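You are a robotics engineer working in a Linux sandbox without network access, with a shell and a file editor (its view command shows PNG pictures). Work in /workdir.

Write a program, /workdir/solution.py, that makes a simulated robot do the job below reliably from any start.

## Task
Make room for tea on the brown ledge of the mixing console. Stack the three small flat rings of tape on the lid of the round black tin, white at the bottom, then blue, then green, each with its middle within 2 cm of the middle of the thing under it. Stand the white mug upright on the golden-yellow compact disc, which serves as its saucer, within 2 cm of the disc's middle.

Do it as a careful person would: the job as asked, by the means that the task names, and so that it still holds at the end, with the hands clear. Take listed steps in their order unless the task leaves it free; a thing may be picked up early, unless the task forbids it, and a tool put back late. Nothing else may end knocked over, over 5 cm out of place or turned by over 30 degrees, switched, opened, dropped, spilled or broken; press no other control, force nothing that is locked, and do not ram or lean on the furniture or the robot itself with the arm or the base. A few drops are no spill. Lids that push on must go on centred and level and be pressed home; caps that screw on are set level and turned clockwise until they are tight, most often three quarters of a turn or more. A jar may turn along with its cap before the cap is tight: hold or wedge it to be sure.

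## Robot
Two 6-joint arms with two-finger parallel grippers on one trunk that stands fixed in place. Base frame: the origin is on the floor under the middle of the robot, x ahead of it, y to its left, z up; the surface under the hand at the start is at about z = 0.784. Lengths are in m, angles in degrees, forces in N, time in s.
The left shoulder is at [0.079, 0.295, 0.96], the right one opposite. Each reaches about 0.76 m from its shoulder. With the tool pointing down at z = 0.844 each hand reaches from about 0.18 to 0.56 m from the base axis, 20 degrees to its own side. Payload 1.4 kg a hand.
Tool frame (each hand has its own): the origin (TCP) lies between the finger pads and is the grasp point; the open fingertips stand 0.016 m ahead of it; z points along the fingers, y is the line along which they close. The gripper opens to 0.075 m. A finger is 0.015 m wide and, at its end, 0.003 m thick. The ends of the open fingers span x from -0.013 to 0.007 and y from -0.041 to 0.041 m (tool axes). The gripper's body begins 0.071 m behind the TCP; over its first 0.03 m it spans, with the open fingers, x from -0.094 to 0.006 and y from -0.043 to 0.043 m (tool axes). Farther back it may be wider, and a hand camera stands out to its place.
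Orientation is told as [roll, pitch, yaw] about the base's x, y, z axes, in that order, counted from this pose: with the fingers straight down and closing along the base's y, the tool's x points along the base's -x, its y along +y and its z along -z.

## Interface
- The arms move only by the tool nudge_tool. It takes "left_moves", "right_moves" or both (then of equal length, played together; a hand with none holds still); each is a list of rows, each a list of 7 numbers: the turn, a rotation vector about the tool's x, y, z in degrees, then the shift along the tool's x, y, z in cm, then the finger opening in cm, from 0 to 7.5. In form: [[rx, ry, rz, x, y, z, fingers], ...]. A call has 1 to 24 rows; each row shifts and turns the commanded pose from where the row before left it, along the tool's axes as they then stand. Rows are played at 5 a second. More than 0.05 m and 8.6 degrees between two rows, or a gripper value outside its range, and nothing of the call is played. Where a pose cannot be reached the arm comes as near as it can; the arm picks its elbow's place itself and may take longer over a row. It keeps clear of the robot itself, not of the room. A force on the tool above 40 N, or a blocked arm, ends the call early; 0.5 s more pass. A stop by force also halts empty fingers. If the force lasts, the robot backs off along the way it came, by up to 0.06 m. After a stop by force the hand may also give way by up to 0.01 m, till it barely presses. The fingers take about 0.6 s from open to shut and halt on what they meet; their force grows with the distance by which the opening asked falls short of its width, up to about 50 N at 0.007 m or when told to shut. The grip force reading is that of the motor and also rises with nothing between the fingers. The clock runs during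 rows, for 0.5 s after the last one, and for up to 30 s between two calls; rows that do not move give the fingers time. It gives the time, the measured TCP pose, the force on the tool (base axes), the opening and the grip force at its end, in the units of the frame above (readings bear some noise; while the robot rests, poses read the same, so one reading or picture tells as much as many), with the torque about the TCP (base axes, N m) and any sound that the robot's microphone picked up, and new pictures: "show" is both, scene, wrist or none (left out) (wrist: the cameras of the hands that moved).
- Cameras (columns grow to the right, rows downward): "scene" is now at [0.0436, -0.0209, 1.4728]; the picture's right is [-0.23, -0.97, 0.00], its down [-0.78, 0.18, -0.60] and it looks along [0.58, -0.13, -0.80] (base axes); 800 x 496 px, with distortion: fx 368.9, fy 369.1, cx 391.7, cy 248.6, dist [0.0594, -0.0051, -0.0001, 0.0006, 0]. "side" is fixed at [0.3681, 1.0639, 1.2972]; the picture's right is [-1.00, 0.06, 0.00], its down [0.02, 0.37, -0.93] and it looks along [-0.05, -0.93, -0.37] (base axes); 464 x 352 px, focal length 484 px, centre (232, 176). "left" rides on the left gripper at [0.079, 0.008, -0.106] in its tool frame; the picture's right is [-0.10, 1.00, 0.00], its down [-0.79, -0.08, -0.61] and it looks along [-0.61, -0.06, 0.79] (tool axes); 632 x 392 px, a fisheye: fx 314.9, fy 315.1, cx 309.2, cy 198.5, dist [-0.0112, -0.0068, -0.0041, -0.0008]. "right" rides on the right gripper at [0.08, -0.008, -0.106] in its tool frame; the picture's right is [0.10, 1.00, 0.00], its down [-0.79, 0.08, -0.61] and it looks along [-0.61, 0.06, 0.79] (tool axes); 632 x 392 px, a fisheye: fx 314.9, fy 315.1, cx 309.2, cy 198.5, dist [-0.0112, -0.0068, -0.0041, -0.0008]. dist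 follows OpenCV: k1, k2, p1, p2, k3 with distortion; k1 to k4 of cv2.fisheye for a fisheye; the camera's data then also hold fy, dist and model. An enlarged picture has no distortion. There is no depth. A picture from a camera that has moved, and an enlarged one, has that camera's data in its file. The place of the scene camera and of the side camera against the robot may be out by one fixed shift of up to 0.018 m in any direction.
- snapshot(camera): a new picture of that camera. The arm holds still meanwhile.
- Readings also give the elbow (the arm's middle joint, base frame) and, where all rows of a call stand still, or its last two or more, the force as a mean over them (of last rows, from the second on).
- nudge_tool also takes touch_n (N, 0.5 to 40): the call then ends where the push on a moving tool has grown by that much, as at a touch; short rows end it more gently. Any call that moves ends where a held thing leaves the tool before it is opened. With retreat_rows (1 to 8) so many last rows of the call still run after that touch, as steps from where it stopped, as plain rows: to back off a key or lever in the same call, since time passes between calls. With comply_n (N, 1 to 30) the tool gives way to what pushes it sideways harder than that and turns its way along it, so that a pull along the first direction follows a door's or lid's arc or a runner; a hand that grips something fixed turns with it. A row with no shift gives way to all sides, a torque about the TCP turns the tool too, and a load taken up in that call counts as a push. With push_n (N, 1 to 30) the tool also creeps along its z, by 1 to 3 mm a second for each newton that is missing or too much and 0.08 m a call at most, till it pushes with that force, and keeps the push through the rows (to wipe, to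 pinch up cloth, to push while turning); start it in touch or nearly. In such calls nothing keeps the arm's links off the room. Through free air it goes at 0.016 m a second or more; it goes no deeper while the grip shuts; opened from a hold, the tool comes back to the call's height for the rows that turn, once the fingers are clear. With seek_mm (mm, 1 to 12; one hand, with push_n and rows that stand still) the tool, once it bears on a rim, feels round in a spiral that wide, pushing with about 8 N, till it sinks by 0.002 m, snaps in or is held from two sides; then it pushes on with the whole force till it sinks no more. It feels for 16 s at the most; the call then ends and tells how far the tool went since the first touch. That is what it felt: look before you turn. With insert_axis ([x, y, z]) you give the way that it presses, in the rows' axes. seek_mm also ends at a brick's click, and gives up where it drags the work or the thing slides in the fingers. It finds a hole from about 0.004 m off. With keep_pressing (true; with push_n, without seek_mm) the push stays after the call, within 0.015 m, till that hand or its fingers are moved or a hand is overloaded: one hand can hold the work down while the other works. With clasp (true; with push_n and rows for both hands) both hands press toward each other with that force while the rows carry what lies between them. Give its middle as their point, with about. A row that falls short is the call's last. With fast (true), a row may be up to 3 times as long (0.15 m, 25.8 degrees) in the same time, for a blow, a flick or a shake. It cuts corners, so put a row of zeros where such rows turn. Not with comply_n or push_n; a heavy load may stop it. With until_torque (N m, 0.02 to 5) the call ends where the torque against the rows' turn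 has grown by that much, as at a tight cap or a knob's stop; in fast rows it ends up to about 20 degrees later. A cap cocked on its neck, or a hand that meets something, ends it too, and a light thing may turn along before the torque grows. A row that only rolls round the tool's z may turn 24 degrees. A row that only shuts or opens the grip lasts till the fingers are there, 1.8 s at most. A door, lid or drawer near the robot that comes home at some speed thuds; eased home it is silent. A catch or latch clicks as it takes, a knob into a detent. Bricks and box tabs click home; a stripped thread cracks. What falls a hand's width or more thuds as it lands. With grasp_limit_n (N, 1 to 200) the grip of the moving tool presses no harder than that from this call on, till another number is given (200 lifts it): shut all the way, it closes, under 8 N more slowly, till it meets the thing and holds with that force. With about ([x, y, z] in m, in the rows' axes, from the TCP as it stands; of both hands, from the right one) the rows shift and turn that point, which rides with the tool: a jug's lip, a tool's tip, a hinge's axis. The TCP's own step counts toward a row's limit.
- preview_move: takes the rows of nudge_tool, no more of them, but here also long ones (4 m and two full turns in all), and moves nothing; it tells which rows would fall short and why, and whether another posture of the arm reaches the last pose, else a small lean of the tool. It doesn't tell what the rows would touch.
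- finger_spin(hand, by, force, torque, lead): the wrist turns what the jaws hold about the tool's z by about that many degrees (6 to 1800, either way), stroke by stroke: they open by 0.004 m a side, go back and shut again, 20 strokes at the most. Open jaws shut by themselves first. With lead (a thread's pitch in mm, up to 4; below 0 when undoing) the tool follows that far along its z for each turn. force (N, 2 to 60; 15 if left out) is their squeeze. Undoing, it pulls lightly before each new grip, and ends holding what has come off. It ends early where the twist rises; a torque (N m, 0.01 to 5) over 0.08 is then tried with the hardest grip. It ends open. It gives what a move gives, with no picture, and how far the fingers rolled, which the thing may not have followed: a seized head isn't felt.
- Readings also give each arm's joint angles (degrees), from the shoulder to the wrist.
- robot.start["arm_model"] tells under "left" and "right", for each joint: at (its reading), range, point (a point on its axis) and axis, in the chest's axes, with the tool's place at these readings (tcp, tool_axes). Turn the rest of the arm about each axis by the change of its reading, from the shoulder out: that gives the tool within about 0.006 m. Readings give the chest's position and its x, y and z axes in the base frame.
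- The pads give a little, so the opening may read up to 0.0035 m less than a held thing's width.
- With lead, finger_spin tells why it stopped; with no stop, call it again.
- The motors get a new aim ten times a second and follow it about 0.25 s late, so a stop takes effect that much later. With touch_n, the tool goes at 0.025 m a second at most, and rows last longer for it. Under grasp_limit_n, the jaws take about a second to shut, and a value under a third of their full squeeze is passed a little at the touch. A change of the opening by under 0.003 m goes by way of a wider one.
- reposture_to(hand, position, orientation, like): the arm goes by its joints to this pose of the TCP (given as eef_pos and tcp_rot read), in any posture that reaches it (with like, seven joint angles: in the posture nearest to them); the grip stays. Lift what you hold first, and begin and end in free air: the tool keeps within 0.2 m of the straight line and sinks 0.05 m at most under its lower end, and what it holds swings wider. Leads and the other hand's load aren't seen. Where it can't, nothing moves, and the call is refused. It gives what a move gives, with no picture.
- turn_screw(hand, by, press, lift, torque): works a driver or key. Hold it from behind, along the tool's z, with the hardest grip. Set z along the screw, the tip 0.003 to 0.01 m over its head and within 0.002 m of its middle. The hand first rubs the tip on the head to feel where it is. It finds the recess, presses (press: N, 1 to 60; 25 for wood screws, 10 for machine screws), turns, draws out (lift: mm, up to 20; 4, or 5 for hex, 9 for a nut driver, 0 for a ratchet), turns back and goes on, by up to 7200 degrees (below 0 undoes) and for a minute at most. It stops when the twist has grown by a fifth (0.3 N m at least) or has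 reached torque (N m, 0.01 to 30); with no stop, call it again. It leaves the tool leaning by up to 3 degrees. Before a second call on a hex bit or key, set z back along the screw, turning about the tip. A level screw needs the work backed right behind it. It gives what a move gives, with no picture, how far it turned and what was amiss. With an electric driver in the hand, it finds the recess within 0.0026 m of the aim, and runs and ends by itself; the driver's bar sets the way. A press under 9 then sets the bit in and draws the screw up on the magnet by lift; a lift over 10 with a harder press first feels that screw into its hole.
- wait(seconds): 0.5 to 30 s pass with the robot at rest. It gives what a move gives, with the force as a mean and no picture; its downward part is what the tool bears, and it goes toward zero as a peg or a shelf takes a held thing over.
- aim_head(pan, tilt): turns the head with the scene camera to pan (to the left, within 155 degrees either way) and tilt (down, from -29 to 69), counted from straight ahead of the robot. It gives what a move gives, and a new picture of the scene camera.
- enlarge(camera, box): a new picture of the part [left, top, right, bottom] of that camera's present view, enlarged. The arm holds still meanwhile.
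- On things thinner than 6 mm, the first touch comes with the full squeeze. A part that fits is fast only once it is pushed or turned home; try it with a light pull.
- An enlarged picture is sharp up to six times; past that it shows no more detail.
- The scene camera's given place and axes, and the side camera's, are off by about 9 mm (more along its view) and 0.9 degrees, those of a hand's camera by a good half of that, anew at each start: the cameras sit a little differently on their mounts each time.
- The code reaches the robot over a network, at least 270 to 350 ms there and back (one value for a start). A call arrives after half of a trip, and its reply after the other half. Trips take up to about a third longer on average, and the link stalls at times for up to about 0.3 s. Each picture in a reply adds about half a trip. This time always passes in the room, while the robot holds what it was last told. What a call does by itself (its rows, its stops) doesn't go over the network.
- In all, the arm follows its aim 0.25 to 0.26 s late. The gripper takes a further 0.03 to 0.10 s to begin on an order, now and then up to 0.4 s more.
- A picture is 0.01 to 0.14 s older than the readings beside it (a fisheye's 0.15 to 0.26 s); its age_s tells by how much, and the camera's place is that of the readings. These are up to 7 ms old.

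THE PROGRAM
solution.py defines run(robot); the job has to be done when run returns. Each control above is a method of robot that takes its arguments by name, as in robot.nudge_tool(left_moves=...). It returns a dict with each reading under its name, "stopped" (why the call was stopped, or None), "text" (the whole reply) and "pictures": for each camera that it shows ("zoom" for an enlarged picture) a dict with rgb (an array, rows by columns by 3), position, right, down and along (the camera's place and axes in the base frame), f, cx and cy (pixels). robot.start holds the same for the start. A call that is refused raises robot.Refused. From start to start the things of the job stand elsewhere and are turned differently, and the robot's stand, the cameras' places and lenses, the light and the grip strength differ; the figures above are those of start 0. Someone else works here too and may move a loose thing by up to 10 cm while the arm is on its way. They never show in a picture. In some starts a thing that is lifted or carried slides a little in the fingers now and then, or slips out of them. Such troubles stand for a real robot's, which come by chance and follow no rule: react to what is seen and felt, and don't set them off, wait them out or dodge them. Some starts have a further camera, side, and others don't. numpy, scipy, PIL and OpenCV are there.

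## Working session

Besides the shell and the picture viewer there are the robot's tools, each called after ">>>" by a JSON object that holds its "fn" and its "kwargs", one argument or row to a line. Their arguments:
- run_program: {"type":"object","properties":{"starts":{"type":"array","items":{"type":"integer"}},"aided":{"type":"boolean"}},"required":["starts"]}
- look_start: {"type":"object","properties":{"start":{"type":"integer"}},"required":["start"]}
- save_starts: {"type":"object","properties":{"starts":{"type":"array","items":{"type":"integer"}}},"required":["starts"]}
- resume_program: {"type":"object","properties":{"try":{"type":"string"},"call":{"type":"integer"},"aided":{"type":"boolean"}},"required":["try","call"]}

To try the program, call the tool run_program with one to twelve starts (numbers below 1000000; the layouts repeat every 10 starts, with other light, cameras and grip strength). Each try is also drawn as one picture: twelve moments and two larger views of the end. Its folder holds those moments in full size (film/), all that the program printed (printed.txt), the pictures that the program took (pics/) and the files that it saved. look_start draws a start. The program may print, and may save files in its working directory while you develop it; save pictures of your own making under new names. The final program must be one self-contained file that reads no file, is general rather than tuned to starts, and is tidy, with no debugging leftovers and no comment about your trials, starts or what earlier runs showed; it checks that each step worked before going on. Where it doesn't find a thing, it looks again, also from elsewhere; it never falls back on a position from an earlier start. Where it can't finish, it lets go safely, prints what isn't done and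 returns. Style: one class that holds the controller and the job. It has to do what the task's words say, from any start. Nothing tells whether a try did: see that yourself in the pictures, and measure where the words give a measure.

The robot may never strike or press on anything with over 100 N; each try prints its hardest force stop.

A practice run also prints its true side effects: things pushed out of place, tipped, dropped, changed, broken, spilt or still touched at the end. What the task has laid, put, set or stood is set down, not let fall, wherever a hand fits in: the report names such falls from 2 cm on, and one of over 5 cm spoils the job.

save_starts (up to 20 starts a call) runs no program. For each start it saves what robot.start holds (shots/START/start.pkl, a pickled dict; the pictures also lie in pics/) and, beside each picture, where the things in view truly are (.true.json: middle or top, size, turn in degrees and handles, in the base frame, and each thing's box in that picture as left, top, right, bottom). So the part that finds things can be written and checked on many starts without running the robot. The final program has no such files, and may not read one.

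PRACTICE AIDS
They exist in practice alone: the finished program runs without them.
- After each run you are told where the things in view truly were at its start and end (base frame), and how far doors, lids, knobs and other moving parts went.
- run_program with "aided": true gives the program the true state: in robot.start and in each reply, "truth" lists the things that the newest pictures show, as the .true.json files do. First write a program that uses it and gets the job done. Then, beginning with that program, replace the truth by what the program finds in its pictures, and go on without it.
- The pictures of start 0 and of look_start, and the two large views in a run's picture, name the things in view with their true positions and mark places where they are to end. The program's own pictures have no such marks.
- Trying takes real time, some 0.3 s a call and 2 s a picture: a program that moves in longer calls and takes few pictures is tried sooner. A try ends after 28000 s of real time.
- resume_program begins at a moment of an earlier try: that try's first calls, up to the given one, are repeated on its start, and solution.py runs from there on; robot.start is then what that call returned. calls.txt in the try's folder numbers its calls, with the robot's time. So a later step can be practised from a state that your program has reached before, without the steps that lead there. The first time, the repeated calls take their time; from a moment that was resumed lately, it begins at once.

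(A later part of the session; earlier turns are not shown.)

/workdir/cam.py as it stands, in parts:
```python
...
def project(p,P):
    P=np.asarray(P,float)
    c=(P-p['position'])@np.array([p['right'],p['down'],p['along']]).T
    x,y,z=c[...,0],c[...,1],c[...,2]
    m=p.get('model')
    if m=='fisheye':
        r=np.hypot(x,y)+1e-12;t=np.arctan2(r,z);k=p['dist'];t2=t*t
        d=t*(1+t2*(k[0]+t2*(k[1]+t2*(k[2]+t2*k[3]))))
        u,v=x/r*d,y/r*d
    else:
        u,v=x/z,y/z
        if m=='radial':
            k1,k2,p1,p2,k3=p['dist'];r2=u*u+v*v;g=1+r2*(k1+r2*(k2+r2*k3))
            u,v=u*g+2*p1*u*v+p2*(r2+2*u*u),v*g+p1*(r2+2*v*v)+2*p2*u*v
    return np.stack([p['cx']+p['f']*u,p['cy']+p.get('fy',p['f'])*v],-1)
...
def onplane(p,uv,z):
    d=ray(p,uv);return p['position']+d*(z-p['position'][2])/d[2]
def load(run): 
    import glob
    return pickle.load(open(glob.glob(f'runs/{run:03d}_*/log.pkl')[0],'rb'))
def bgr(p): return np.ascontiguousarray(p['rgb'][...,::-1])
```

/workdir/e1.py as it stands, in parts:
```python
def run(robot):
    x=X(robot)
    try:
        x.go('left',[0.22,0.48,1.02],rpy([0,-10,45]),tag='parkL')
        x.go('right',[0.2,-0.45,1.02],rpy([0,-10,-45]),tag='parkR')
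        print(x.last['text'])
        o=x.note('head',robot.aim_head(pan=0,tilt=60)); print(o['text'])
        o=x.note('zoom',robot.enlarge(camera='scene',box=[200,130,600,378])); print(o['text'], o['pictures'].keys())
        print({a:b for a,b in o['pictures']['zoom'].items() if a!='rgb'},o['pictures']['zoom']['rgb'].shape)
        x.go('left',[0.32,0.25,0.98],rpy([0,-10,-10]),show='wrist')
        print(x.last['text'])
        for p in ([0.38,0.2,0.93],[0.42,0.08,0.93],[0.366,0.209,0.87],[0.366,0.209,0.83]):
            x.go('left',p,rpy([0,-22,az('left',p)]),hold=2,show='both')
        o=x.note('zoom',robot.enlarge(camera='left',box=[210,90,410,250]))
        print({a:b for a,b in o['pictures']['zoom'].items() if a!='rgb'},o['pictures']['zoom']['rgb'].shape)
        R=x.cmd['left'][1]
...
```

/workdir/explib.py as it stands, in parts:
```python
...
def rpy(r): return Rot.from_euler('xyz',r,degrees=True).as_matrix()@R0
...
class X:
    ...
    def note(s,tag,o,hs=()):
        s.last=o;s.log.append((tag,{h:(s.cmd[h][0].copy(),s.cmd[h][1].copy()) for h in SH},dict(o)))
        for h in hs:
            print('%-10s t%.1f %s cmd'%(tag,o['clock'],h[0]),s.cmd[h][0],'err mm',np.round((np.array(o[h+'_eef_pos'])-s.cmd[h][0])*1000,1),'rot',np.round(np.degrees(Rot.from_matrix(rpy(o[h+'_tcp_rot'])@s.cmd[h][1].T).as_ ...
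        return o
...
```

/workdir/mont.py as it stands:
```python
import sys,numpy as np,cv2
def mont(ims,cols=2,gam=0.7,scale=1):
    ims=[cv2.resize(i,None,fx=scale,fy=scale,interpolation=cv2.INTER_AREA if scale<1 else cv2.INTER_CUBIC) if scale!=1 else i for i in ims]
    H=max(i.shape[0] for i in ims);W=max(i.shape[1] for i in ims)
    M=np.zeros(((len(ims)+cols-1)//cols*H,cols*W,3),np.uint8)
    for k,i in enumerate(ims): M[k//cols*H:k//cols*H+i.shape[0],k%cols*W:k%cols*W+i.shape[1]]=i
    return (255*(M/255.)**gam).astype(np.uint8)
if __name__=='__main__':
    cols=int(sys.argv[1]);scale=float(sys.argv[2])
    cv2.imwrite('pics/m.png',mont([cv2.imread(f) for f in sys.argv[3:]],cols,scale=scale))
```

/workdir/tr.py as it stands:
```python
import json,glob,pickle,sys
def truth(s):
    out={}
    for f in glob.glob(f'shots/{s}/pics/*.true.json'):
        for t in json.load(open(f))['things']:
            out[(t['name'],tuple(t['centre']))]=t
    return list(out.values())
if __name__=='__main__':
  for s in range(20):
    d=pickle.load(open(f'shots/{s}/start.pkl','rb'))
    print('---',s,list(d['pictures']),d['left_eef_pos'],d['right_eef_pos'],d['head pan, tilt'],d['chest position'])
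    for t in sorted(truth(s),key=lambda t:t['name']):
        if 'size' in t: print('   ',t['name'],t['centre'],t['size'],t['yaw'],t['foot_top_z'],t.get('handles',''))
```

View /workdir/pics/m.png

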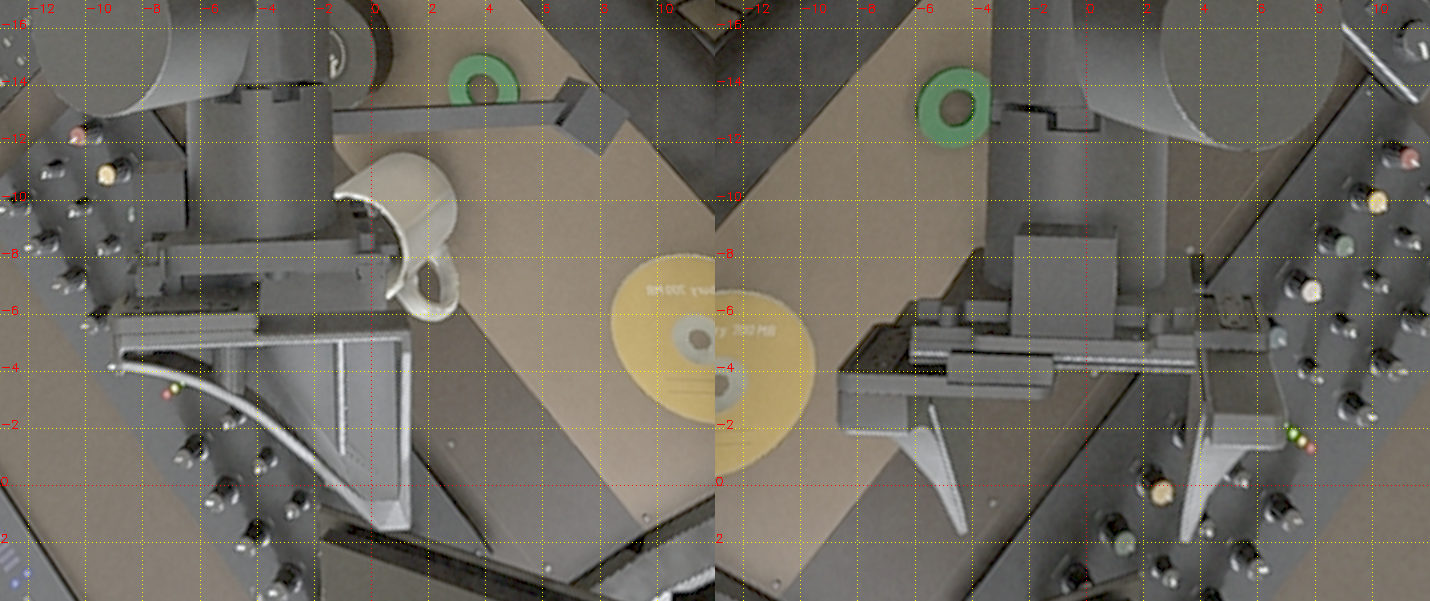

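View /workdir/pics/m1.png

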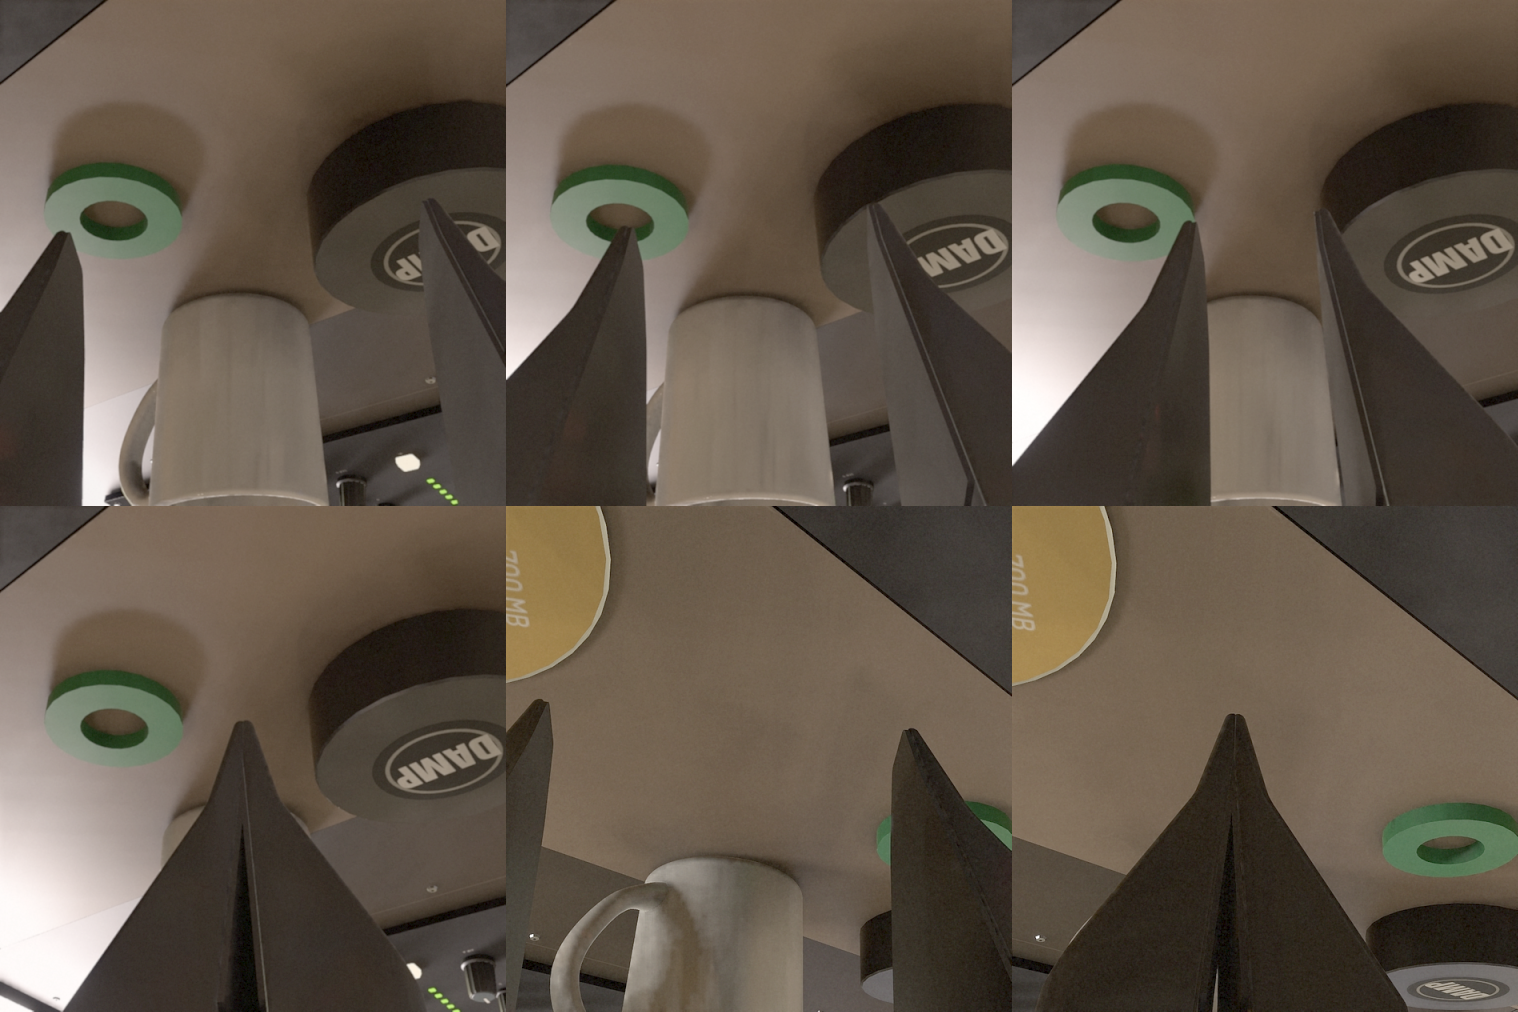

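```bash
cd /workdir; cat > fit0.py <<'E'
from cam import *
from scipy.optimize import least_squares
from scipy.ndimage import map_coordinates
def circ(r,h,eye,arc,n=48):
    a=np.linspace(0,2*np.pi,n,endpoint=False);u=np.c_[np.cos(a),np.sin(a),0*a]
    face=u[:,:2]@eye[:2]>r
    k={'all':np.ones(n,bool),'near':face,'far':~face}[arc]
    return (u*r+[0,0,h])[k],np.c_[-u[:,1],u[:,0],0*a][k]
def ring(eye,ro=.0258,ri=.0126,h=.007):
    parts=[circ(ro,h,eye,'all'),circ(ro,0,eye,'near'),circ(ri,h,eye,'all',24)]
    P,T=circ(ri,0,eye,'far',24)
    q=P+(eye-P)*h/eye[2];k=np.hypot(q[:,0],q[:,1])<ri-.0015
    parts.append((P[k],T[k]))
    return [np.vstack(x) for x in zip(*parts)]
def tin(eye,r=.0468,h=.03):
    return [np.vstack(x) for x in zip(circ(r,h,eye,'all'),circ(r,0,eye,'near'))]
def disc(eye,r=.0597): return circ(r,.001,eye,'all',64)
def prep(p,s=1.0):
    return cv2.GaussianBlur(np.log(p['rgb'].astype(np.float32)+20),(0,0),s)
def edges(p,L,P,T,w):
    U=project(p,P);t=project(p,P+T*1e-4)-U;t/=np.linalg.norm(t,axis=1,keepdims=True);N=np.c_[-t[:,1],t[:,0]]
    k=np.arange(-w-1,w+1.01,0.5)
    S=(U[:,None]+k[None,:,None]*N[:,None]).astype(np.float32)
    pr=sum(cv2.remap(L,(S[...,0]+a*t[:,:1]).astype('f'),(S[...,1]+a*t[:,1:]).astype('f'),cv2.INTER_LINEAR,borderMode=cv2.BORDER_REPLICATE) for a in(-1.5,0,1.5))/3
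    G=np.linalg.norm(pr[:,2:]-pr[:,:-2],axis=2);k=k[1:-1]
    pk=(G[:,1:-1]>=G[:,2:])&(G[:,1:-1]>G[:,:-2])
    sc=np.where(pk,G[:,1:-1]/(G[:,1:-1]+.06)*np.exp(-.5*(k[1:-1]/w)**2),0)
    j=sc.argmax(1)+1;i=np.arange(len(P))
    a,b,c=G[i,j-1],G[i,j],G[i,j+1]
    d=k[j]+0.25*np.clip((a-c)/(a-2*b+c-1e-9),-1,1)
    wt=b/(b+.04)*(sc.max(1)>0)*(U[:,0]>3)*(U[:,1]>3)*(U[:,0]<L.shape[1]-4)*(U[:,1]<L.shape[0]-4)
    return U+d[:,None]*N,N,wt
def fit(p,shape,c,sz=.01,st=.1,mask=None,ws=(3,3,2,2,1,1,.6,.6),**kw):
    c=np.array(c,float);x=np.zeros(5)
    mm=p['f']/np.linalg.norm(c-p['position'])/1000
    L=prep(p,max(.7,.2*mm))
    def place(x,P,T):
        M=Rot.from_rotvec([x[3],x[4],0]).as_matrix();return c+x[:3]+P@M.T,T@M.T
    # shift search
    P,T=shape(p['position']-c,**kw)
    Ls=prep(p,max(.8,.8*mm));gx=cv2.Sobel(Ls,-1,1,0)/8;gy=cv2.Sobel(Ls,-1,0,1)/8
    U=project(p,c+P);t=project(p,c+P+T*1e-4)-U;t/=np.linalg.norm(t,axis=1,keepdims=True)
    g=np.arange(-.026,.0261,.001);D=np.array([[a,b,0] for a in g for b in g])
    S=project(p,c+D[:,None]+P).astype('f')
    X=cv2.remap(gx,S[...,0],S[...,1],1);Y=cv2.remap(gy,S[...,0],S[...,1],1)
    n=np.linalg.norm(-X*t[None,:,1:]+Y*t[None,:,:1],axis=2)*max(.8,.8*mm);a=np.linalg.norm(X*t[None,:,:1]+Y*t[None,:,1:],axis=2)*max(.8,.8*mm)
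    s=((n-a)/(n+a+.05)).mean(1);x[:3]=D[s.argmax()]
    for w in ws:
        M=Rot.from_rotvec([x[3],x[4],0]).as_matrix()
        P,T=shape(M.T@(p['position']-c-x[:3]),**kw)
        E,N,wt=edges(p,L,*place(x,P,T),max(1.5,w*mm))
        def f(x):
            r=((project(p,place(x,P,T)[0])-E)*N).sum(1)/max(mm*.3,.4)
            return np.r_[wt*r/np.sqrt(1+np.abs(r)/(w*1.5)),x[2]/sz,x[3:]/st]
        x=least_squares(f,x,x_scale=[.001]*3+[.02]*2,loss='cauchy',f_scale=max(1,w)).x
    r=((project(p,place(x,P,T)[0])-E)*N).sum(1)/mm
    return c+x[:3],np.degrees(x[3:]),np.mean(wt*(np.abs(r)<.5)),np.median(np.abs(r)),project(p,place(x,P,T)[0]),E
if __name__=='__main__':
    from mont import mont
    RINGS=[[0.471,0.234,0.786],[0.366,0.209,0.786],[0.405,0.031,0.786]]
    ims=[]
    for run in (2,3):
      for i,(t,c,o) in enumerate(load(run)):
        for cam,p in o.get('pictures',{}).items():
            if cam=='side' or (cam=='scene' and t!='head') or t in('zoomG',) or (t in('fing','zoomF') and i not in (17,18)): continue
            im=bgr(p).copy();out=[]
            for nm,sh,c0 in [('w',ring,RINGS[0]),('b',ring,RINGS[1]),('g',ring,RINGS[2]),('t',tin,[.475,.13,.786]),('d',disc,[.407,-.187,.786])]:
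                u=project(p,c0)
                if not(20<u[0]<im.shape[1]-20 and 20<u[1]<im.shape[0]-20): continue
                c1,tl,q,r,U,E=fit(p,sh,c0)
                if q>.3: out.append('%s %s %s q%.2f'%(nm,np.round((c1-c0)*1000,1),np.round(tl,1),q))
                for u in U: cv2.circle(im,tuple(np.int32(u*16)),12,(0,0,255),-1,cv2.LINE_AA,4)
            print(run,i,cam,' | '.join(out));ims.append(im)
    pickle.dump(ims,open('/tmp/ims.pkl','wb'))
E
time python3 fit0.py
```

```text
2 0 right w [-0.2  5.2 22.6] [ 3.6 -1.7] q0.43 | b [ 7.  15.9 11.5] [ 3.  -1.6] q0.49 | d [-0.7 15.7 -0.5] [ 1.7 -1.6] q0.74
2 0 left w [-1.9 -0.8  0.3] [-0.8 -1.7] q0.41 | b [ 1.9 -1.1 -4.8] [-0.1 -1.6] q0.52 | g [ 4.  -1.2 -9.4] [ 0.9 -0.9] q0.73 | t [ 10.7  -3.5 -16. ] [ 0.2 -3.6] q0.44 | d [  5.2  -2.  -10.5] [ 0.8 -1.1] q0.71
2 3 scene w [ 0.3  6.2 -2.3] [-0.5 -1.4] q0.35 | b [-6.5  3.1  7.5] [-0.1  0.5] q0.60 | g [-6.1  2.6  5.8] [0.6 1.1] q0.54 | t [-1.   3.8 -0.5] [-0.9 -1.3] q0.55 | d [-13.7   4.4  18.8] [-0.3 -0.2] q0.83
2 4 zoom w [-9.2  0.6 11.1] [-0.2  0.1] q0.85 | b [-7.3  2.2  8.8] [-0.  -0.5] q0.84 | g [-8.2  2.   9.7] [-0.2 -0.4] q0.85 | t [-3.8  2.8  2.6] [-0.4 -0.7] q0.68 | d [-12.2   3.5  14.7] [0.7 1.5] q0.74
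2 5 left w [ 1.6 -2.8 -0.4] [-1.2 -1.3] q0.42 | b [ 4.4 -3.  -4.4] [ 0.6 -0.9] q0.60 | g [ 7.  -5.  -9.7] [ 0.9 -1.4] q0.65 | t [ 11.   -7.2 -11. ] [-1.2 -2.6] q0.43 | d [  8.  -10.1 -12.3] [-0.7 -1.4] q0.56
2 6 left w [ 1.4 -4.  -0.4] [-0.4 -0.7] q0.61 | g [ 8.7 -6.9 -8.7] [-0.2 -1.4] q0.62 | t [11.  -6.9 -9.6] [-0.4 -2.7] q0.54 | d [ 8.9 -1.4 -4.6] [-1.  -1.5] q0.58
2 7 left g [ 4.8 -8.6 -5.6] [-1.3 -1.3] q0.77 | t [ 5.8 -8.2 -7.6] [-0.5 -2.3] q0.48 | d [ 6.4 -5.3 -0.8] [-0.7 -0.9] q0.67
2 8 left w [ 1.1 -1.8 -1.5] [-0.2 -1.3] q0.61 | b [ 4.8 -3.3 -5.3] [-0.3 -1.9] q0.82 | g [ 11.6  -9.2 -10. ] [-0.5 -1.7] q0.67 | t [12.6 -5.4 -8. ] [-0.8 -2.1] q0.54 | d [10.   0.3 -4.5] [-0.8 -1.5] q0.67
2 9 left w [-3.  -1.4 -0.5] [ 2.  -1.2] q0.49 | b [ 4.4 -3.9 -6.7] [ 0.1 -1.8] q0.81 | g [10.5 -9.3 -9.3] [-0.8 -1.3] q0.74 | t [10.5 -5.3 -7. ] [-0.4 -1.5] q0.60 | d [ 9.   0.1 -5.2] [-0.3 -1.1] q0.62
2 10 zoom w [ 3.  -2.4 -3.8] [ 0.1 -1.2] q0.53 | b [ 4.  -3.6 -5.9] [ 0.1 -1.3] q0.82 | t [ 7.7 -3.7 -5.4] [ 0.1 -1. ] q0.69
2 26 left w [-0.4 -5.4 -5. ] [ 0.1 -1.3] q0.75 | b [ 2.  -6.  -7.5] [-0.1 -1.4] q0.84 | g [-2.4  3.2 -1.5] [0.2 1.2] q0.34 | t [-15.    3.8   1.3] [ 1.7 -1. ] q0.35 | d [ 7.4 -3.2 -4.7] [-0.6 -0.8] q0.71
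3 0 right w [-2.3  1.8 16.8] [ 2.  -0.5] q0.64 | b [ 0.2  6.2 12.8] [ 2.7 -0.5] q0.75 | g [0.9 6.4 2.8] [ 1.7 -1.5] q0.46 | t [13.7 17.4 -4.9] [ 4.8 -1. ] q0.42 | d [-3.3  5.6 -3.5] [ 1.5 -0.3] q0.72
3 0 left w [-2.3 -4.3  7.1] [-0.7 -0.8] q0.40 | b [ 2.5 -4.7  1.3] [-0.7 -2.2] q0.62 | g [ 4.6 -4.5  1.3] [-0.5 -0.5] q0.76 | t [ 8.7 -5.3 -4.7] [-0.9 -2.2] q0.46 | d [  9.1 -12.7  -3.2] [0.1 0.5] q0.59
3 3 scene w [13.4 -8.7 -5.4] [-1.3 -0.3] q0.32 | b [ 9.7 -8.3 -3.1] [-1.  -0.5] q0.41 | g [ 15.8  -8.8 -16.4] [-0.4 -1.2] q0.53 | t [14.5 -8.9 -9.9] [ 0.3 -1.7] q0.59 | d [-1.4 -8.8  8.2] [-1.1 -1.1] q0.84
3 4 zoom w [  8.5 -11.8   0.8] [-0.6 -1.9] q0.51 | b [  6.6 -10.7   2.9] [-0.6 -0.3] q0.72 | g [  4.1 -10.2   3.5] [-0.4 -0.3] q0.77 | t [ 12.5 -10.2  -6.4] [-1.5 -2.2] q0.76 | d [-0.9 -9.4  7.4] [-1.  -0.6] q0.86
3 7 scene w [ 33.3  25.8 -59.2] [ 12.  -28.8] q0.31 | g [ 17.7  -8.5 -18.9] [-4.4 -5. ] q0.39 | d [-1.6 -7.6  8.5] [-0.6 -0.9] q0.80
3 17 left w [-2.6 -8.   2.7] [-0.8 -0.7] q0.65 | g [  3.6 -10.3   2.1] [-2.1 -0.7] q0.56 | t [ 6.2 -9.4 -1.3] [-2.2 -1.1] q0.55 | d [ 14.  -52.8 -11.3] [-3.  -0.8] q0.38
3 18 zoom g [ 2.1 -8.1  4.3] [-1.4 -0.7] q0.81 | t [  6.7 -10.5  -2. ] [-3.1 -0. ] q0.44
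3 26 right b [ 32.1  52.6 -16.8] [-5.5  1. ] q0.53 | g [11.2  3.6 12.1] [ 1.6 -1.9] q0.73 | t [30.8 27.4 -4.4] [-1.2  0.8] q0.50 | d [10.4  2.   7.8] [ 1.8 -0.2] q0.70
3 27 right b [9.6 9.8 6.1] [ 2.  -1.7] q0.40 | g [ 7.9  4.3 10.5] [ 1.9 -2.1] q0.84 | t [20.  20.2  3.7] [-1.2 -0.3] q0.60 | d [6.6 2.8 6. ] [ 1.7 -0.4] q0.77
3 28 right g [ 0.4  6.2 11.4] [ 2.7 -1. ] q0.84 | t [14.2 16.4  5.2] [-0.1  1.3] q0.52 | d [-1.1  6.   1.4] [ 1.8 -0.5] q0.55
3 29 right b [13.5 23.7  2.2] [ 3.8 -3.5] q0.39 | g [5.8 6.9 9.7] [ 2.6 -1.4] q0.85 | t [20.1 22.2  1.4] [-0.8  0.3] q0.44
3 30 right b [21.3 47.7 -3.9] [-0.7 -2.7] q0.40 | g [22.9 31.9 -5. ] [-0.9 -2.2] q0.39 | t [ 1.5 21.4  1.9] [ 1.9 -2.4] q0.31 | d [4.2 4.1 3.1] [ 1.7 -0.5] q0.72
real	0m16.415s
user	0m14.172s
sys	0m2.639s
```

```bash
cd /workdir; cat > cal1.py <<'E'
from fit0 import *
from mont import mont
RINGS=[[0.471,0.234,0.786],[0.366,0.209,0.786],[0.405,0.031,0.786]]
L2=load(2);L3=load(3)
# joint fit: camera 6dof error + shapes, objects at the true places
def joint(p,names,par0):
    objs={'w':(ring,RINGS[0]),'b':(ring,RINGS[1]),'g':(ring,RINGS[2]),'t':(tin,[.475,.13,.786]),'d':(disc,[.407,-.187,.786])}
    ims=bgr(p).copy()
    for n in names:
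        sh,c0=objs[n]
        c1,tl,q,r,U,E=fit(p,sh,c0,**par0.get(sh.__name__,{}))
        print(n,np.round((c1-c0)*1000,1),np.round(tl,2),'q %.2f r %.3f'%(q,r))
        for u in U: cv2.circle(ims,tuple(np.int32(u*16)),12,(0,0,255),-1,cv2.LINE_AA,4)
    return ims
p=L2[10][2]['pictures']['zoom']
for ri in (.0124,.0126,.0128,.013):
  for h in (.006,.0065,.007,.0075):
    c1,tl,q,r,U,E=fit(p,ring,RINGS[1],ri=ri,h=h);print(ri,h,np.round((c1-RINGS[1])*1000,1),np.round(tl,2),'%.3f %.3f'%(q,r))
a=joint(p,'bt',{});b=joint(L2[4][2]['pictures']['zoom'],'wbgtd',{})
cv2.imwrite('pics/m.png',mont([a,cv2.resize(b[60:340,100:470],None,fx=2.2,fy=2.2,interpolation=cv2.INTER_CUBIC)],2))
E
python3 cal1.py
```

```text
0.0124 0.006 [ 3.3 -3.4 -4.4] [ 0.23 -1.02] 0.811 0.163
0.0124 0.0065 [ 3.6 -3.5 -5.1] [ 0.13 -1.14] 0.819 0.073
0.0124 0.007 [ 4.  -3.6 -5.9] [ 0.02 -1.36] 0.819 0.099
0.0124 0.0075 [ 4.2 -3.7 -6.5] [ 0.07 -1.42] 0.767 0.121
0.0126 0.006 [ 3.3 -3.4 -4.4] [ 0.23 -0.92] 0.811 0.098
0.0126 0.0065 [ 3.6 -3.5 -5.1] [ 0.15 -1.05] 0.819 0.071
0.0126 0.007 [ 4.  -3.6 -5.9] [ 0.07 -1.29] 0.820 0.059
0.0126 0.0075 [ 4.2 -3.7 -6.6] [ 0.09 -1.42] 0.820 0.083
0.0128 0.006 [ 3.5 -3.4 -4.6] [ 0.21 -0.88] 0.734 0.076
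0.0128 0.0065 [ 3.7 -3.5 -5.2] [ 0.17 -0.97] 0.819 0.058
0.0128 0.007 [ 4.1 -3.7 -6.1] [ 0.09 -1.2 ] 0.819 0.038
0.0128 0.0075 [ 4.4 -3.7 -6.8] [ 0.08 -1.4 ] 0.820 0.073
0.013 0.006 [ 3.6 -3.5 -4.7] [ 0.19 -0.88] 0.715 0.106
0.013 0.0065 [ 3.7 -3.5 -5.3] [ 0.2  -0.89] 0.819 0.090
0.013 0.007 [ 4.1 -3.6 -6.1] [ 0.14 -1.09] 0.819 0.071
0.013 0.0075 [ 4.6 -3.8 -7. ] [ 0.03 -1.38] 0.819 0.144
b [ 4.  -3.6 -5.9] [ 0.07 -1.29] q 0.82 r 0.059
t [ 7.7 -3.7 -5.4] [ 0.09 -0.99] q 0.69 r 0.089
w [-9.2  0.6 11.1] [-0.22  0.06] q 0.85 r 0.093
b [-7.3  2.2  8.8] [-0.03 -0.51] q 0.84 r 0.091
g [-8.2  2.   9.7] [-0.21 -0.42] q 0.85 r 0.088
t [-3.8  2.8  2.6] [-0.39 -0.74] q 0.68 r 0.278
d [-12.2   3.5  14.7] [0.68 1.51] q 0.74 r 0.131
```

View /workdir/pics/m.png

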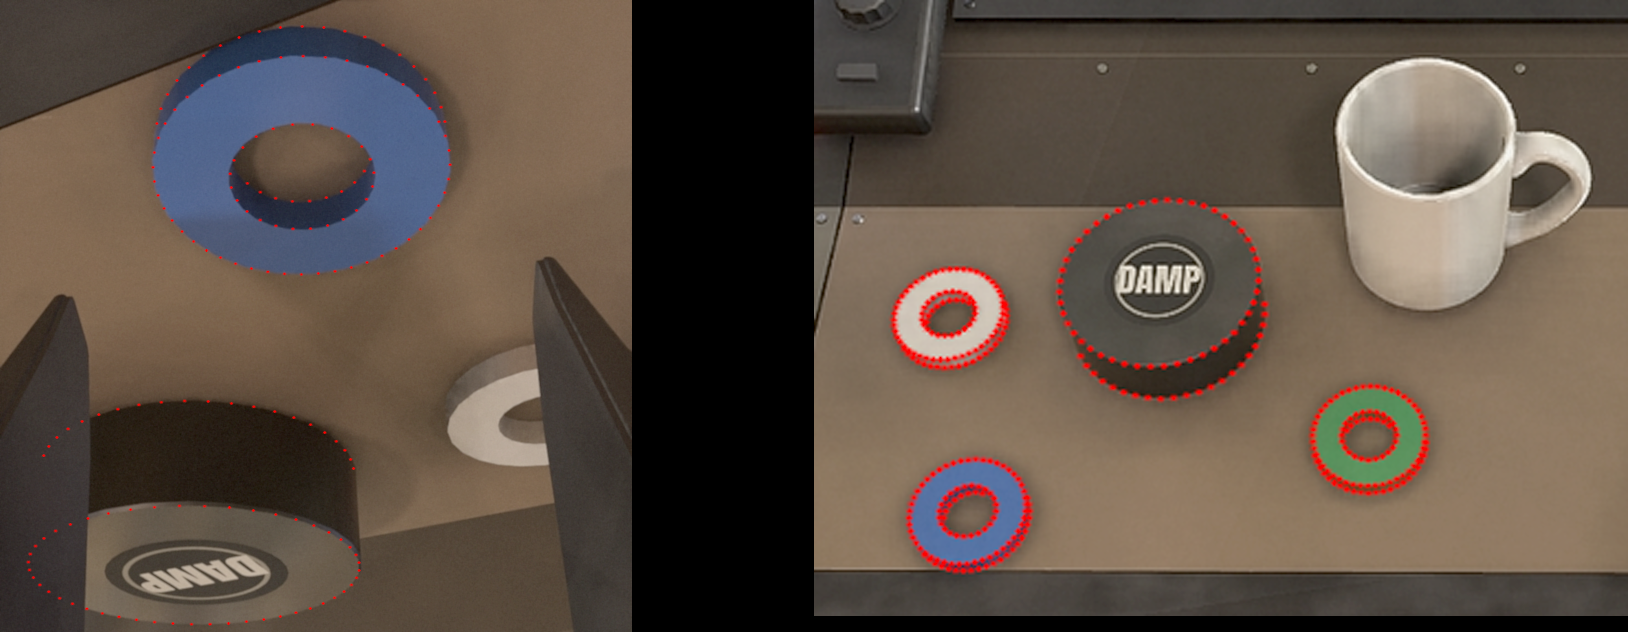

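```bash
cd /workdir; cat > cal2.py <<'E'
from fit0 import *
from mont import mont
L2=load(2);L3=load(3)
def grid(im):
    im=im.copy()
    for x in range(0,im.shape[1],50):
        im[::5,x]=(0,255,255);cv2.putText(im,str(x),(x,10),0,0.35,(0,0,255))
    for y in range(0,im.shape[0],50):
        im[y,::5]=(0,255,255);cv2.putText(im,str(y),(0,y),0,0.35,(0,0,255))
    return im
ims=[bgr(L3[i][2]['pictures']['right']) for i in (26,27,28,30)]
cv2.imwrite('pics/m.png',mont([grid(mont([i],1,0.6)) for i in ims],2,1))
E
python3 cal2.py
```

```text
(no output)
```

View /workdir/pics/m.png

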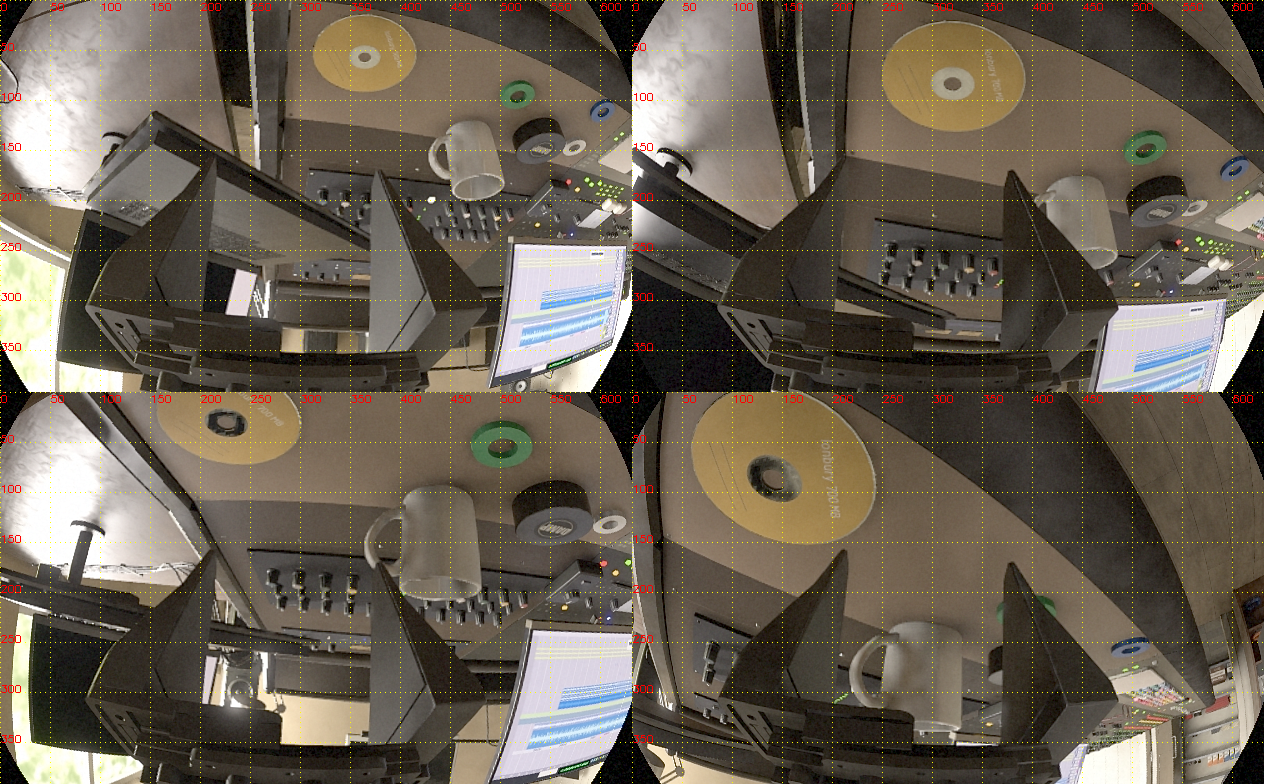

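```bash
cd /workdir; cat > cal3.py <<'E'
from fit0 import *
from mont import mont
from tr import truth
L2=load(2);L3=load(3)
def tri(obs):
    A=0;b=0
    for p,uv in obs:
        d=ray(p,np.array(uv,float));M=np.eye(3)-np.outer(d,d);A=A+M;b=b+M@p['position']
    return np.linalg.solve(A,b)
Z=L3[4][2]['pictures']['zoom']
print('laptop near corner',tri([(Z,(620,282)),(L3[26][2]['pictures']['right'],(153,112))]))
print('laptop left corner',tri([(Z,(403,123)),(L3[27][2]['pictures']['right'],(323,316))]))
Z2=L2[4][2]['pictures']['zoom']
for n,uv in dict(fl=(76,319),fr=(667,320),bl=(111,154),br=(633,154),arm=(400,390)).items(): print('ledge',n,onplane(Z2,np.array(uv),.794)+[.007,-.002,0])
def mug(eye,r=.039,ri=.035,h=.095,rb=.0385,hb=.003,hi=.095):
    parts=[circ(r,h,eye,'all'),circ(ri,hi,eye,'all'),circ(rb,hb,eye,'near')]
    d=np.hypot(*eye[:2]);a=np.arctan2(eye[1],eye[0])
    for s in (1,-1):
        b=a+s*np.arccos(r/d);z=np.linspace(.012,.085,12)
        parts.append((np.c_[r*np.cos(b)+0*z,r*np.sin(b)+0*z,z],np.tile([0,0,1.],(12,1))))
    return [np.vstack(x) for x in zip(*parts)]
ims=[]
for p in (Z2,Z,L2[7][2]['pictures']['left'],L3[29][2]['pictures']['right']):
    c0=np.array([.513,.006,.786])
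    c1,tl,q,r,U,E=fit(p,mug,c0);print(np.round((c1-c0)*1000,1),np.round(tl,2),'%.3f %.3f'%(q,r))
    m=U.mean(0).astype(int);s=int(np.ptp(U,axis=0).max()*.8)
    M=np.array([[1,0,s-m[0]],[0,1,s-m[1]]])*(300/s)
    im=cv2.warpAffine(bgr(p),M,(600,600),flags=cv2.INTER_CUBIC)
    for u in U: cv2.circle(im,tuple(np.int32((M@np.r_[u,1])*16)),16,(0,0,255),-1,cv2.LINE_AA,4)
    ims.append(im)
cv2.imwrite('pics/m.png',mont(ims,2,.7))
# finger vertices from the zooms at openings 7.5, 5, 2.5 (montage scale .8)
def tool(i,h):
    o=L3[i-1][2];p=dict(L3[i][2]['pictures']['zoom']);R=rpy(o[h+'_tcp_rot']);P=np.array(o[h+'_eef_pos'])
    p['position']=R.T@(p['position']-P)
    for k in('right','down','along'):p[k]=R.T@p[k]
    return p
p=tool(18,'left');print(p['position'])
def shifted(p,dy): q=dict(p);q['position']=p['position']+[0,dy,0];return q
print('tip',tri([(shifted(p,.039),np.array((65,232))/.8),(shifted(p,-.039),np.array((428,199))/.8)]))
print('far',tri([(shifted(p,.0375),np.array((82,272))/.8),(shifted(p,-.0375),np.array((419,243))/.8)]))
print('knee',tri([(shifted(p,.0125),np.array((1146-1012,303))/.8),(shifted(p,.025),np.array((578-506,309))/.8)]))
E
python3 cal3.py
```

```text
laptop near corner [ 0.3481 -0.3653  0.9456]
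laptop left corner [ 0.6136 -0.1263  0.953 ]
ledge fl [0.3399 0.2983 0.794 ]
ledge fr [ 0.3396 -0.2765  0.794 ]
ledge bl [0.5385 0.3008 0.794 ]
ledge br [ 0.5392 -0.2765  0.794 ]
ledge arm [ 0.2689 -0.0162  0.794 ]
[-4.4  1.1  6. ] [-0.4  0.3] 0.533 0.352
[  4.  -12.2   9.6] [-0.36 -3.42] 0.630 0.316
[ 4.2 -7.7 -0.2] [-0.64 -1.15] 0.446 0.472
[12.4  9.8  2.5] [-1.8   3.29] 0.292 0.623
[ 0.0797  0.0076 -0.1063]
tip [ 0.0039 -0.0015  0.0162]
far [-0.0063 -0.0015  0.015 ]
knee [-0.0017 -0.0111 -0.0039]
```

View /workdir/pics/m.png

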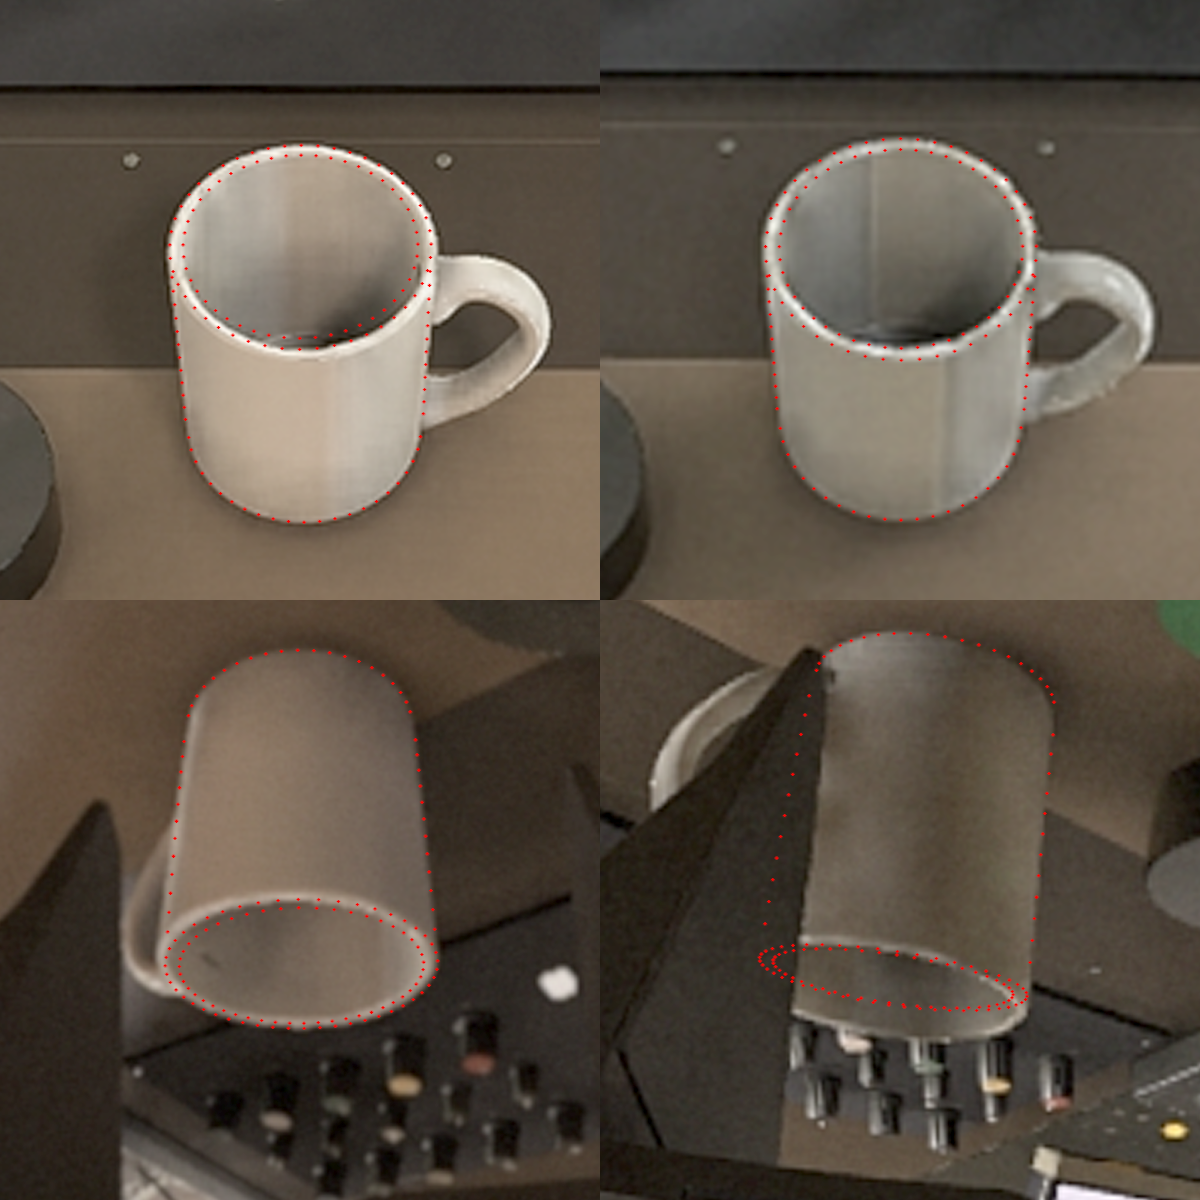

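```bash
cd /workdir; cat > cal4.py <<'E'
from fit0 import *
from mont import mont
L3=load(3)
def tool(p,o,h):
    p=dict(p);R=rpy(o[h+'_tcp_rot']);P=np.array(o[h+'_eef_pos'])
    p['position']=R.T@(p['position']-P)
    for k in('right','down','along'):p[k]=R.T@p[k]
    return p
views=[]
for i,(t,c,o) in enumerate(L3):
    if t=='zoomF':
        h='left' if i<26 else 'right';q=L3[i-1][2]
        if q[h+'_opening']>.01: views.append((tool(o['pictures']['zoom'],q,h),q[h+'_opening'],h=='right'))
V=np.array([[-.022,0,0],[-.0063,0,.015],[.004,0,.0162],[.004,.003,.0162],[.003,.008,-.004],[.004,.022,-.025]])
def pts(V,g):
    P=[];T=[]
    for s in (1,-1):
        W=(V+[0,g/2,0])*[1,s,1]
        for a,b,n in zip(W,W[1:],(8,5,2,10,10)):
            f=(np.arange(n)+.5)/n;P.append(a+f[:,None]*(b-a));T.append(np.tile((b-a)/np.linalg.norm(b-a),(n,1)))
    return np.vstack(P),np.vstack(T)
x=np.r_[np.zeros(18),0,-.0015,0,0,0,0]
Ls=[prep(p,1.) for p,_,_ in views]
for w in (14,10,8,6,4,3,2,2):
    ob=[]
    for (p,g,r),L in zip(views,Ls):
        P,T=pts(V+x[:18].reshape(6,3),g);ob.append(edges(p,L,P+x[18+3*r:21+3*r],T,w))
    def f(x):
        out=[]
        for (p,g,r),(E,N,wt) in zip(views,ob):
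            P,T=pts(V+x[:18].reshape(6,3),g);out.append(wt*((project(p,P+x[18+3*r:21+3*r])-E)*N).sum(1))
        return np.r_[np.concatenate(out),x[:18]/.003,x[[1,4,7]]/.0001,x[[18,20]]/.0001]
    x=least_squares(f,x,loss='cauchy',f_scale=w/2,x_scale=.001).x
V2=V+x[:18].reshape(6,3);print(V2,x[18:])
ims=[]
for p,g,r in views:
    im=bgr(p).copy()
    for u in project(p,pts(V2,g)[0]+x[18+3*r:21+3*r]): cv2.circle(im,tuple(np.int32(u*16)),20,(0,0,255),-1,cv2.LINE_AA,4)
    ims.append(im[200:])
cv2.imwrite('pics/m.png',mont(ims,2,.6))
# shifts in all start pictures
S=[]
for s in range(20):
    d=pickle.load(open(f'shots/{s}/start.pkl','rb'));row=[]
    for h in('left','right'):
        p=tool(d['pictures'][h],d,h);L=prep(p,.7);P,T=pts(V2,.075);y=np.zeros(3)
        for w in (8,8,6,5,4,3,2,1.5):
            E,N,wt=edges(p,L,P+y,T,w)
            y=least_squares(lambda y:np.r_[wt*((project(p,P+y)-E)*N).sum(1),y/.005],y,loss='cauchy',f_scale=w/3,x_scale=.001).x
        q=np.mean(wt*(np.abs(((project(p,P+y)-E)*N).sum(1))<.7));row.append('%s %.2f'%(np.round(y*1000,1),q))
        if q>.35:S.append(y)
    print(s,row)
print(np.mean(S,0),np.median(S,0),np.std(S,0),len(S))
E
python3 cal4.py
```

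```text
[[-0.0208 -0.     -0.0011]
 [-0.0061 -0.      0.0148]
 [ 0.004  -0.      0.0152]
 [ 0.0052  0.0023  0.0151]
 [ 0.0034  0.0082 -0.0106]
 [ 0.0088  0.0223 -0.0241]] [ 0.     -0.0014 -0.      0.0007 -0.0003 -0.0001]
0 ['[ 1.7 -1.6  8.4] 0.53', '[-1.   0.5  3.6] 0.64']
1 ['[ 0.7 -0.8 -2.5] 0.64', '[ 0.3 -0.9  5. ] 0.22']
2 ['[1.7 0.2 0.4] 0.38', '[-1.3 -0.3  2.3] 0.68']
3 ['[-3.5  1.7  9.3] 0.38', '[1.7 1.7 0.6] 0.68']
4 ['[ 1.9 -0.6 -2.6] 0.44', '[-0.5  1.4 -1.4] 0.23']
5 ['[-2.7 -0.9  3.8] 0.33', '[0.9 2.  4.9] 0.47']
6 ['[ 2.5 -3.6 -1.3] 0.55', '[-6.2 -0.1  3.9] 0.41']
7 ['[-0.5 -2.1  1.6] 0.49', '[ 1.2 -1.4  2.5] 0.66']
8 ['[ 3.7  0.9 -2.8] 0.38', '[-3.7  3.4 10. ] 0.63']
9 ['[-0.9  1.3  3.6] 0.31', '[ 3.7  1.6 -6.1] 0.68']
10 ['[ 0.2 -1.7  0.1] 0.53', '[-10.3   1.6  11.6] 0.28']
11 ['[-1.9  3.2  5.1] 0.38', '[ 0.9 -0.2 -1.5] 0.55']
12 ['[-2.3  0.3 -0.5] 0.57', '[-1.1 -2.5  0.5] 0.22']
13 ['[  3.7  -1.5 -11.3] 0.34', '[ 3.  -1.6  0.9] 0.30']
14 ['[ 6.1 -1.4  1. ] 0.58', '[-5.5 -1.1  3.6] 0.64']
15 ['[ 0.4 -0.4 -7.2] 0.57', '[ 0.7 -2.  -4.1] 0.63']
16 ['[ 2.3 -0.9 -3.9] 0.59', '[-1.  -3.9 -4.6] 0.56']
17 ['[  5.8  -2.9 -11.2] 0.45', '[ 1.  -0.2 -0.6] 0.67']
18 ['[-4.7 -0.9  5.7] 0.69', '[ 2.7  0.4 -6.6] 0.54']
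19 ['[-1.4 -0.3  2.3] 0.29', '[-1.2  3.2 -1.9] 0.47']
[ 0.0002 -0.0002  0.0002] [ 0.0007 -0.0003  0.0001] [0.0029 0.0018 0.0049] 31
```

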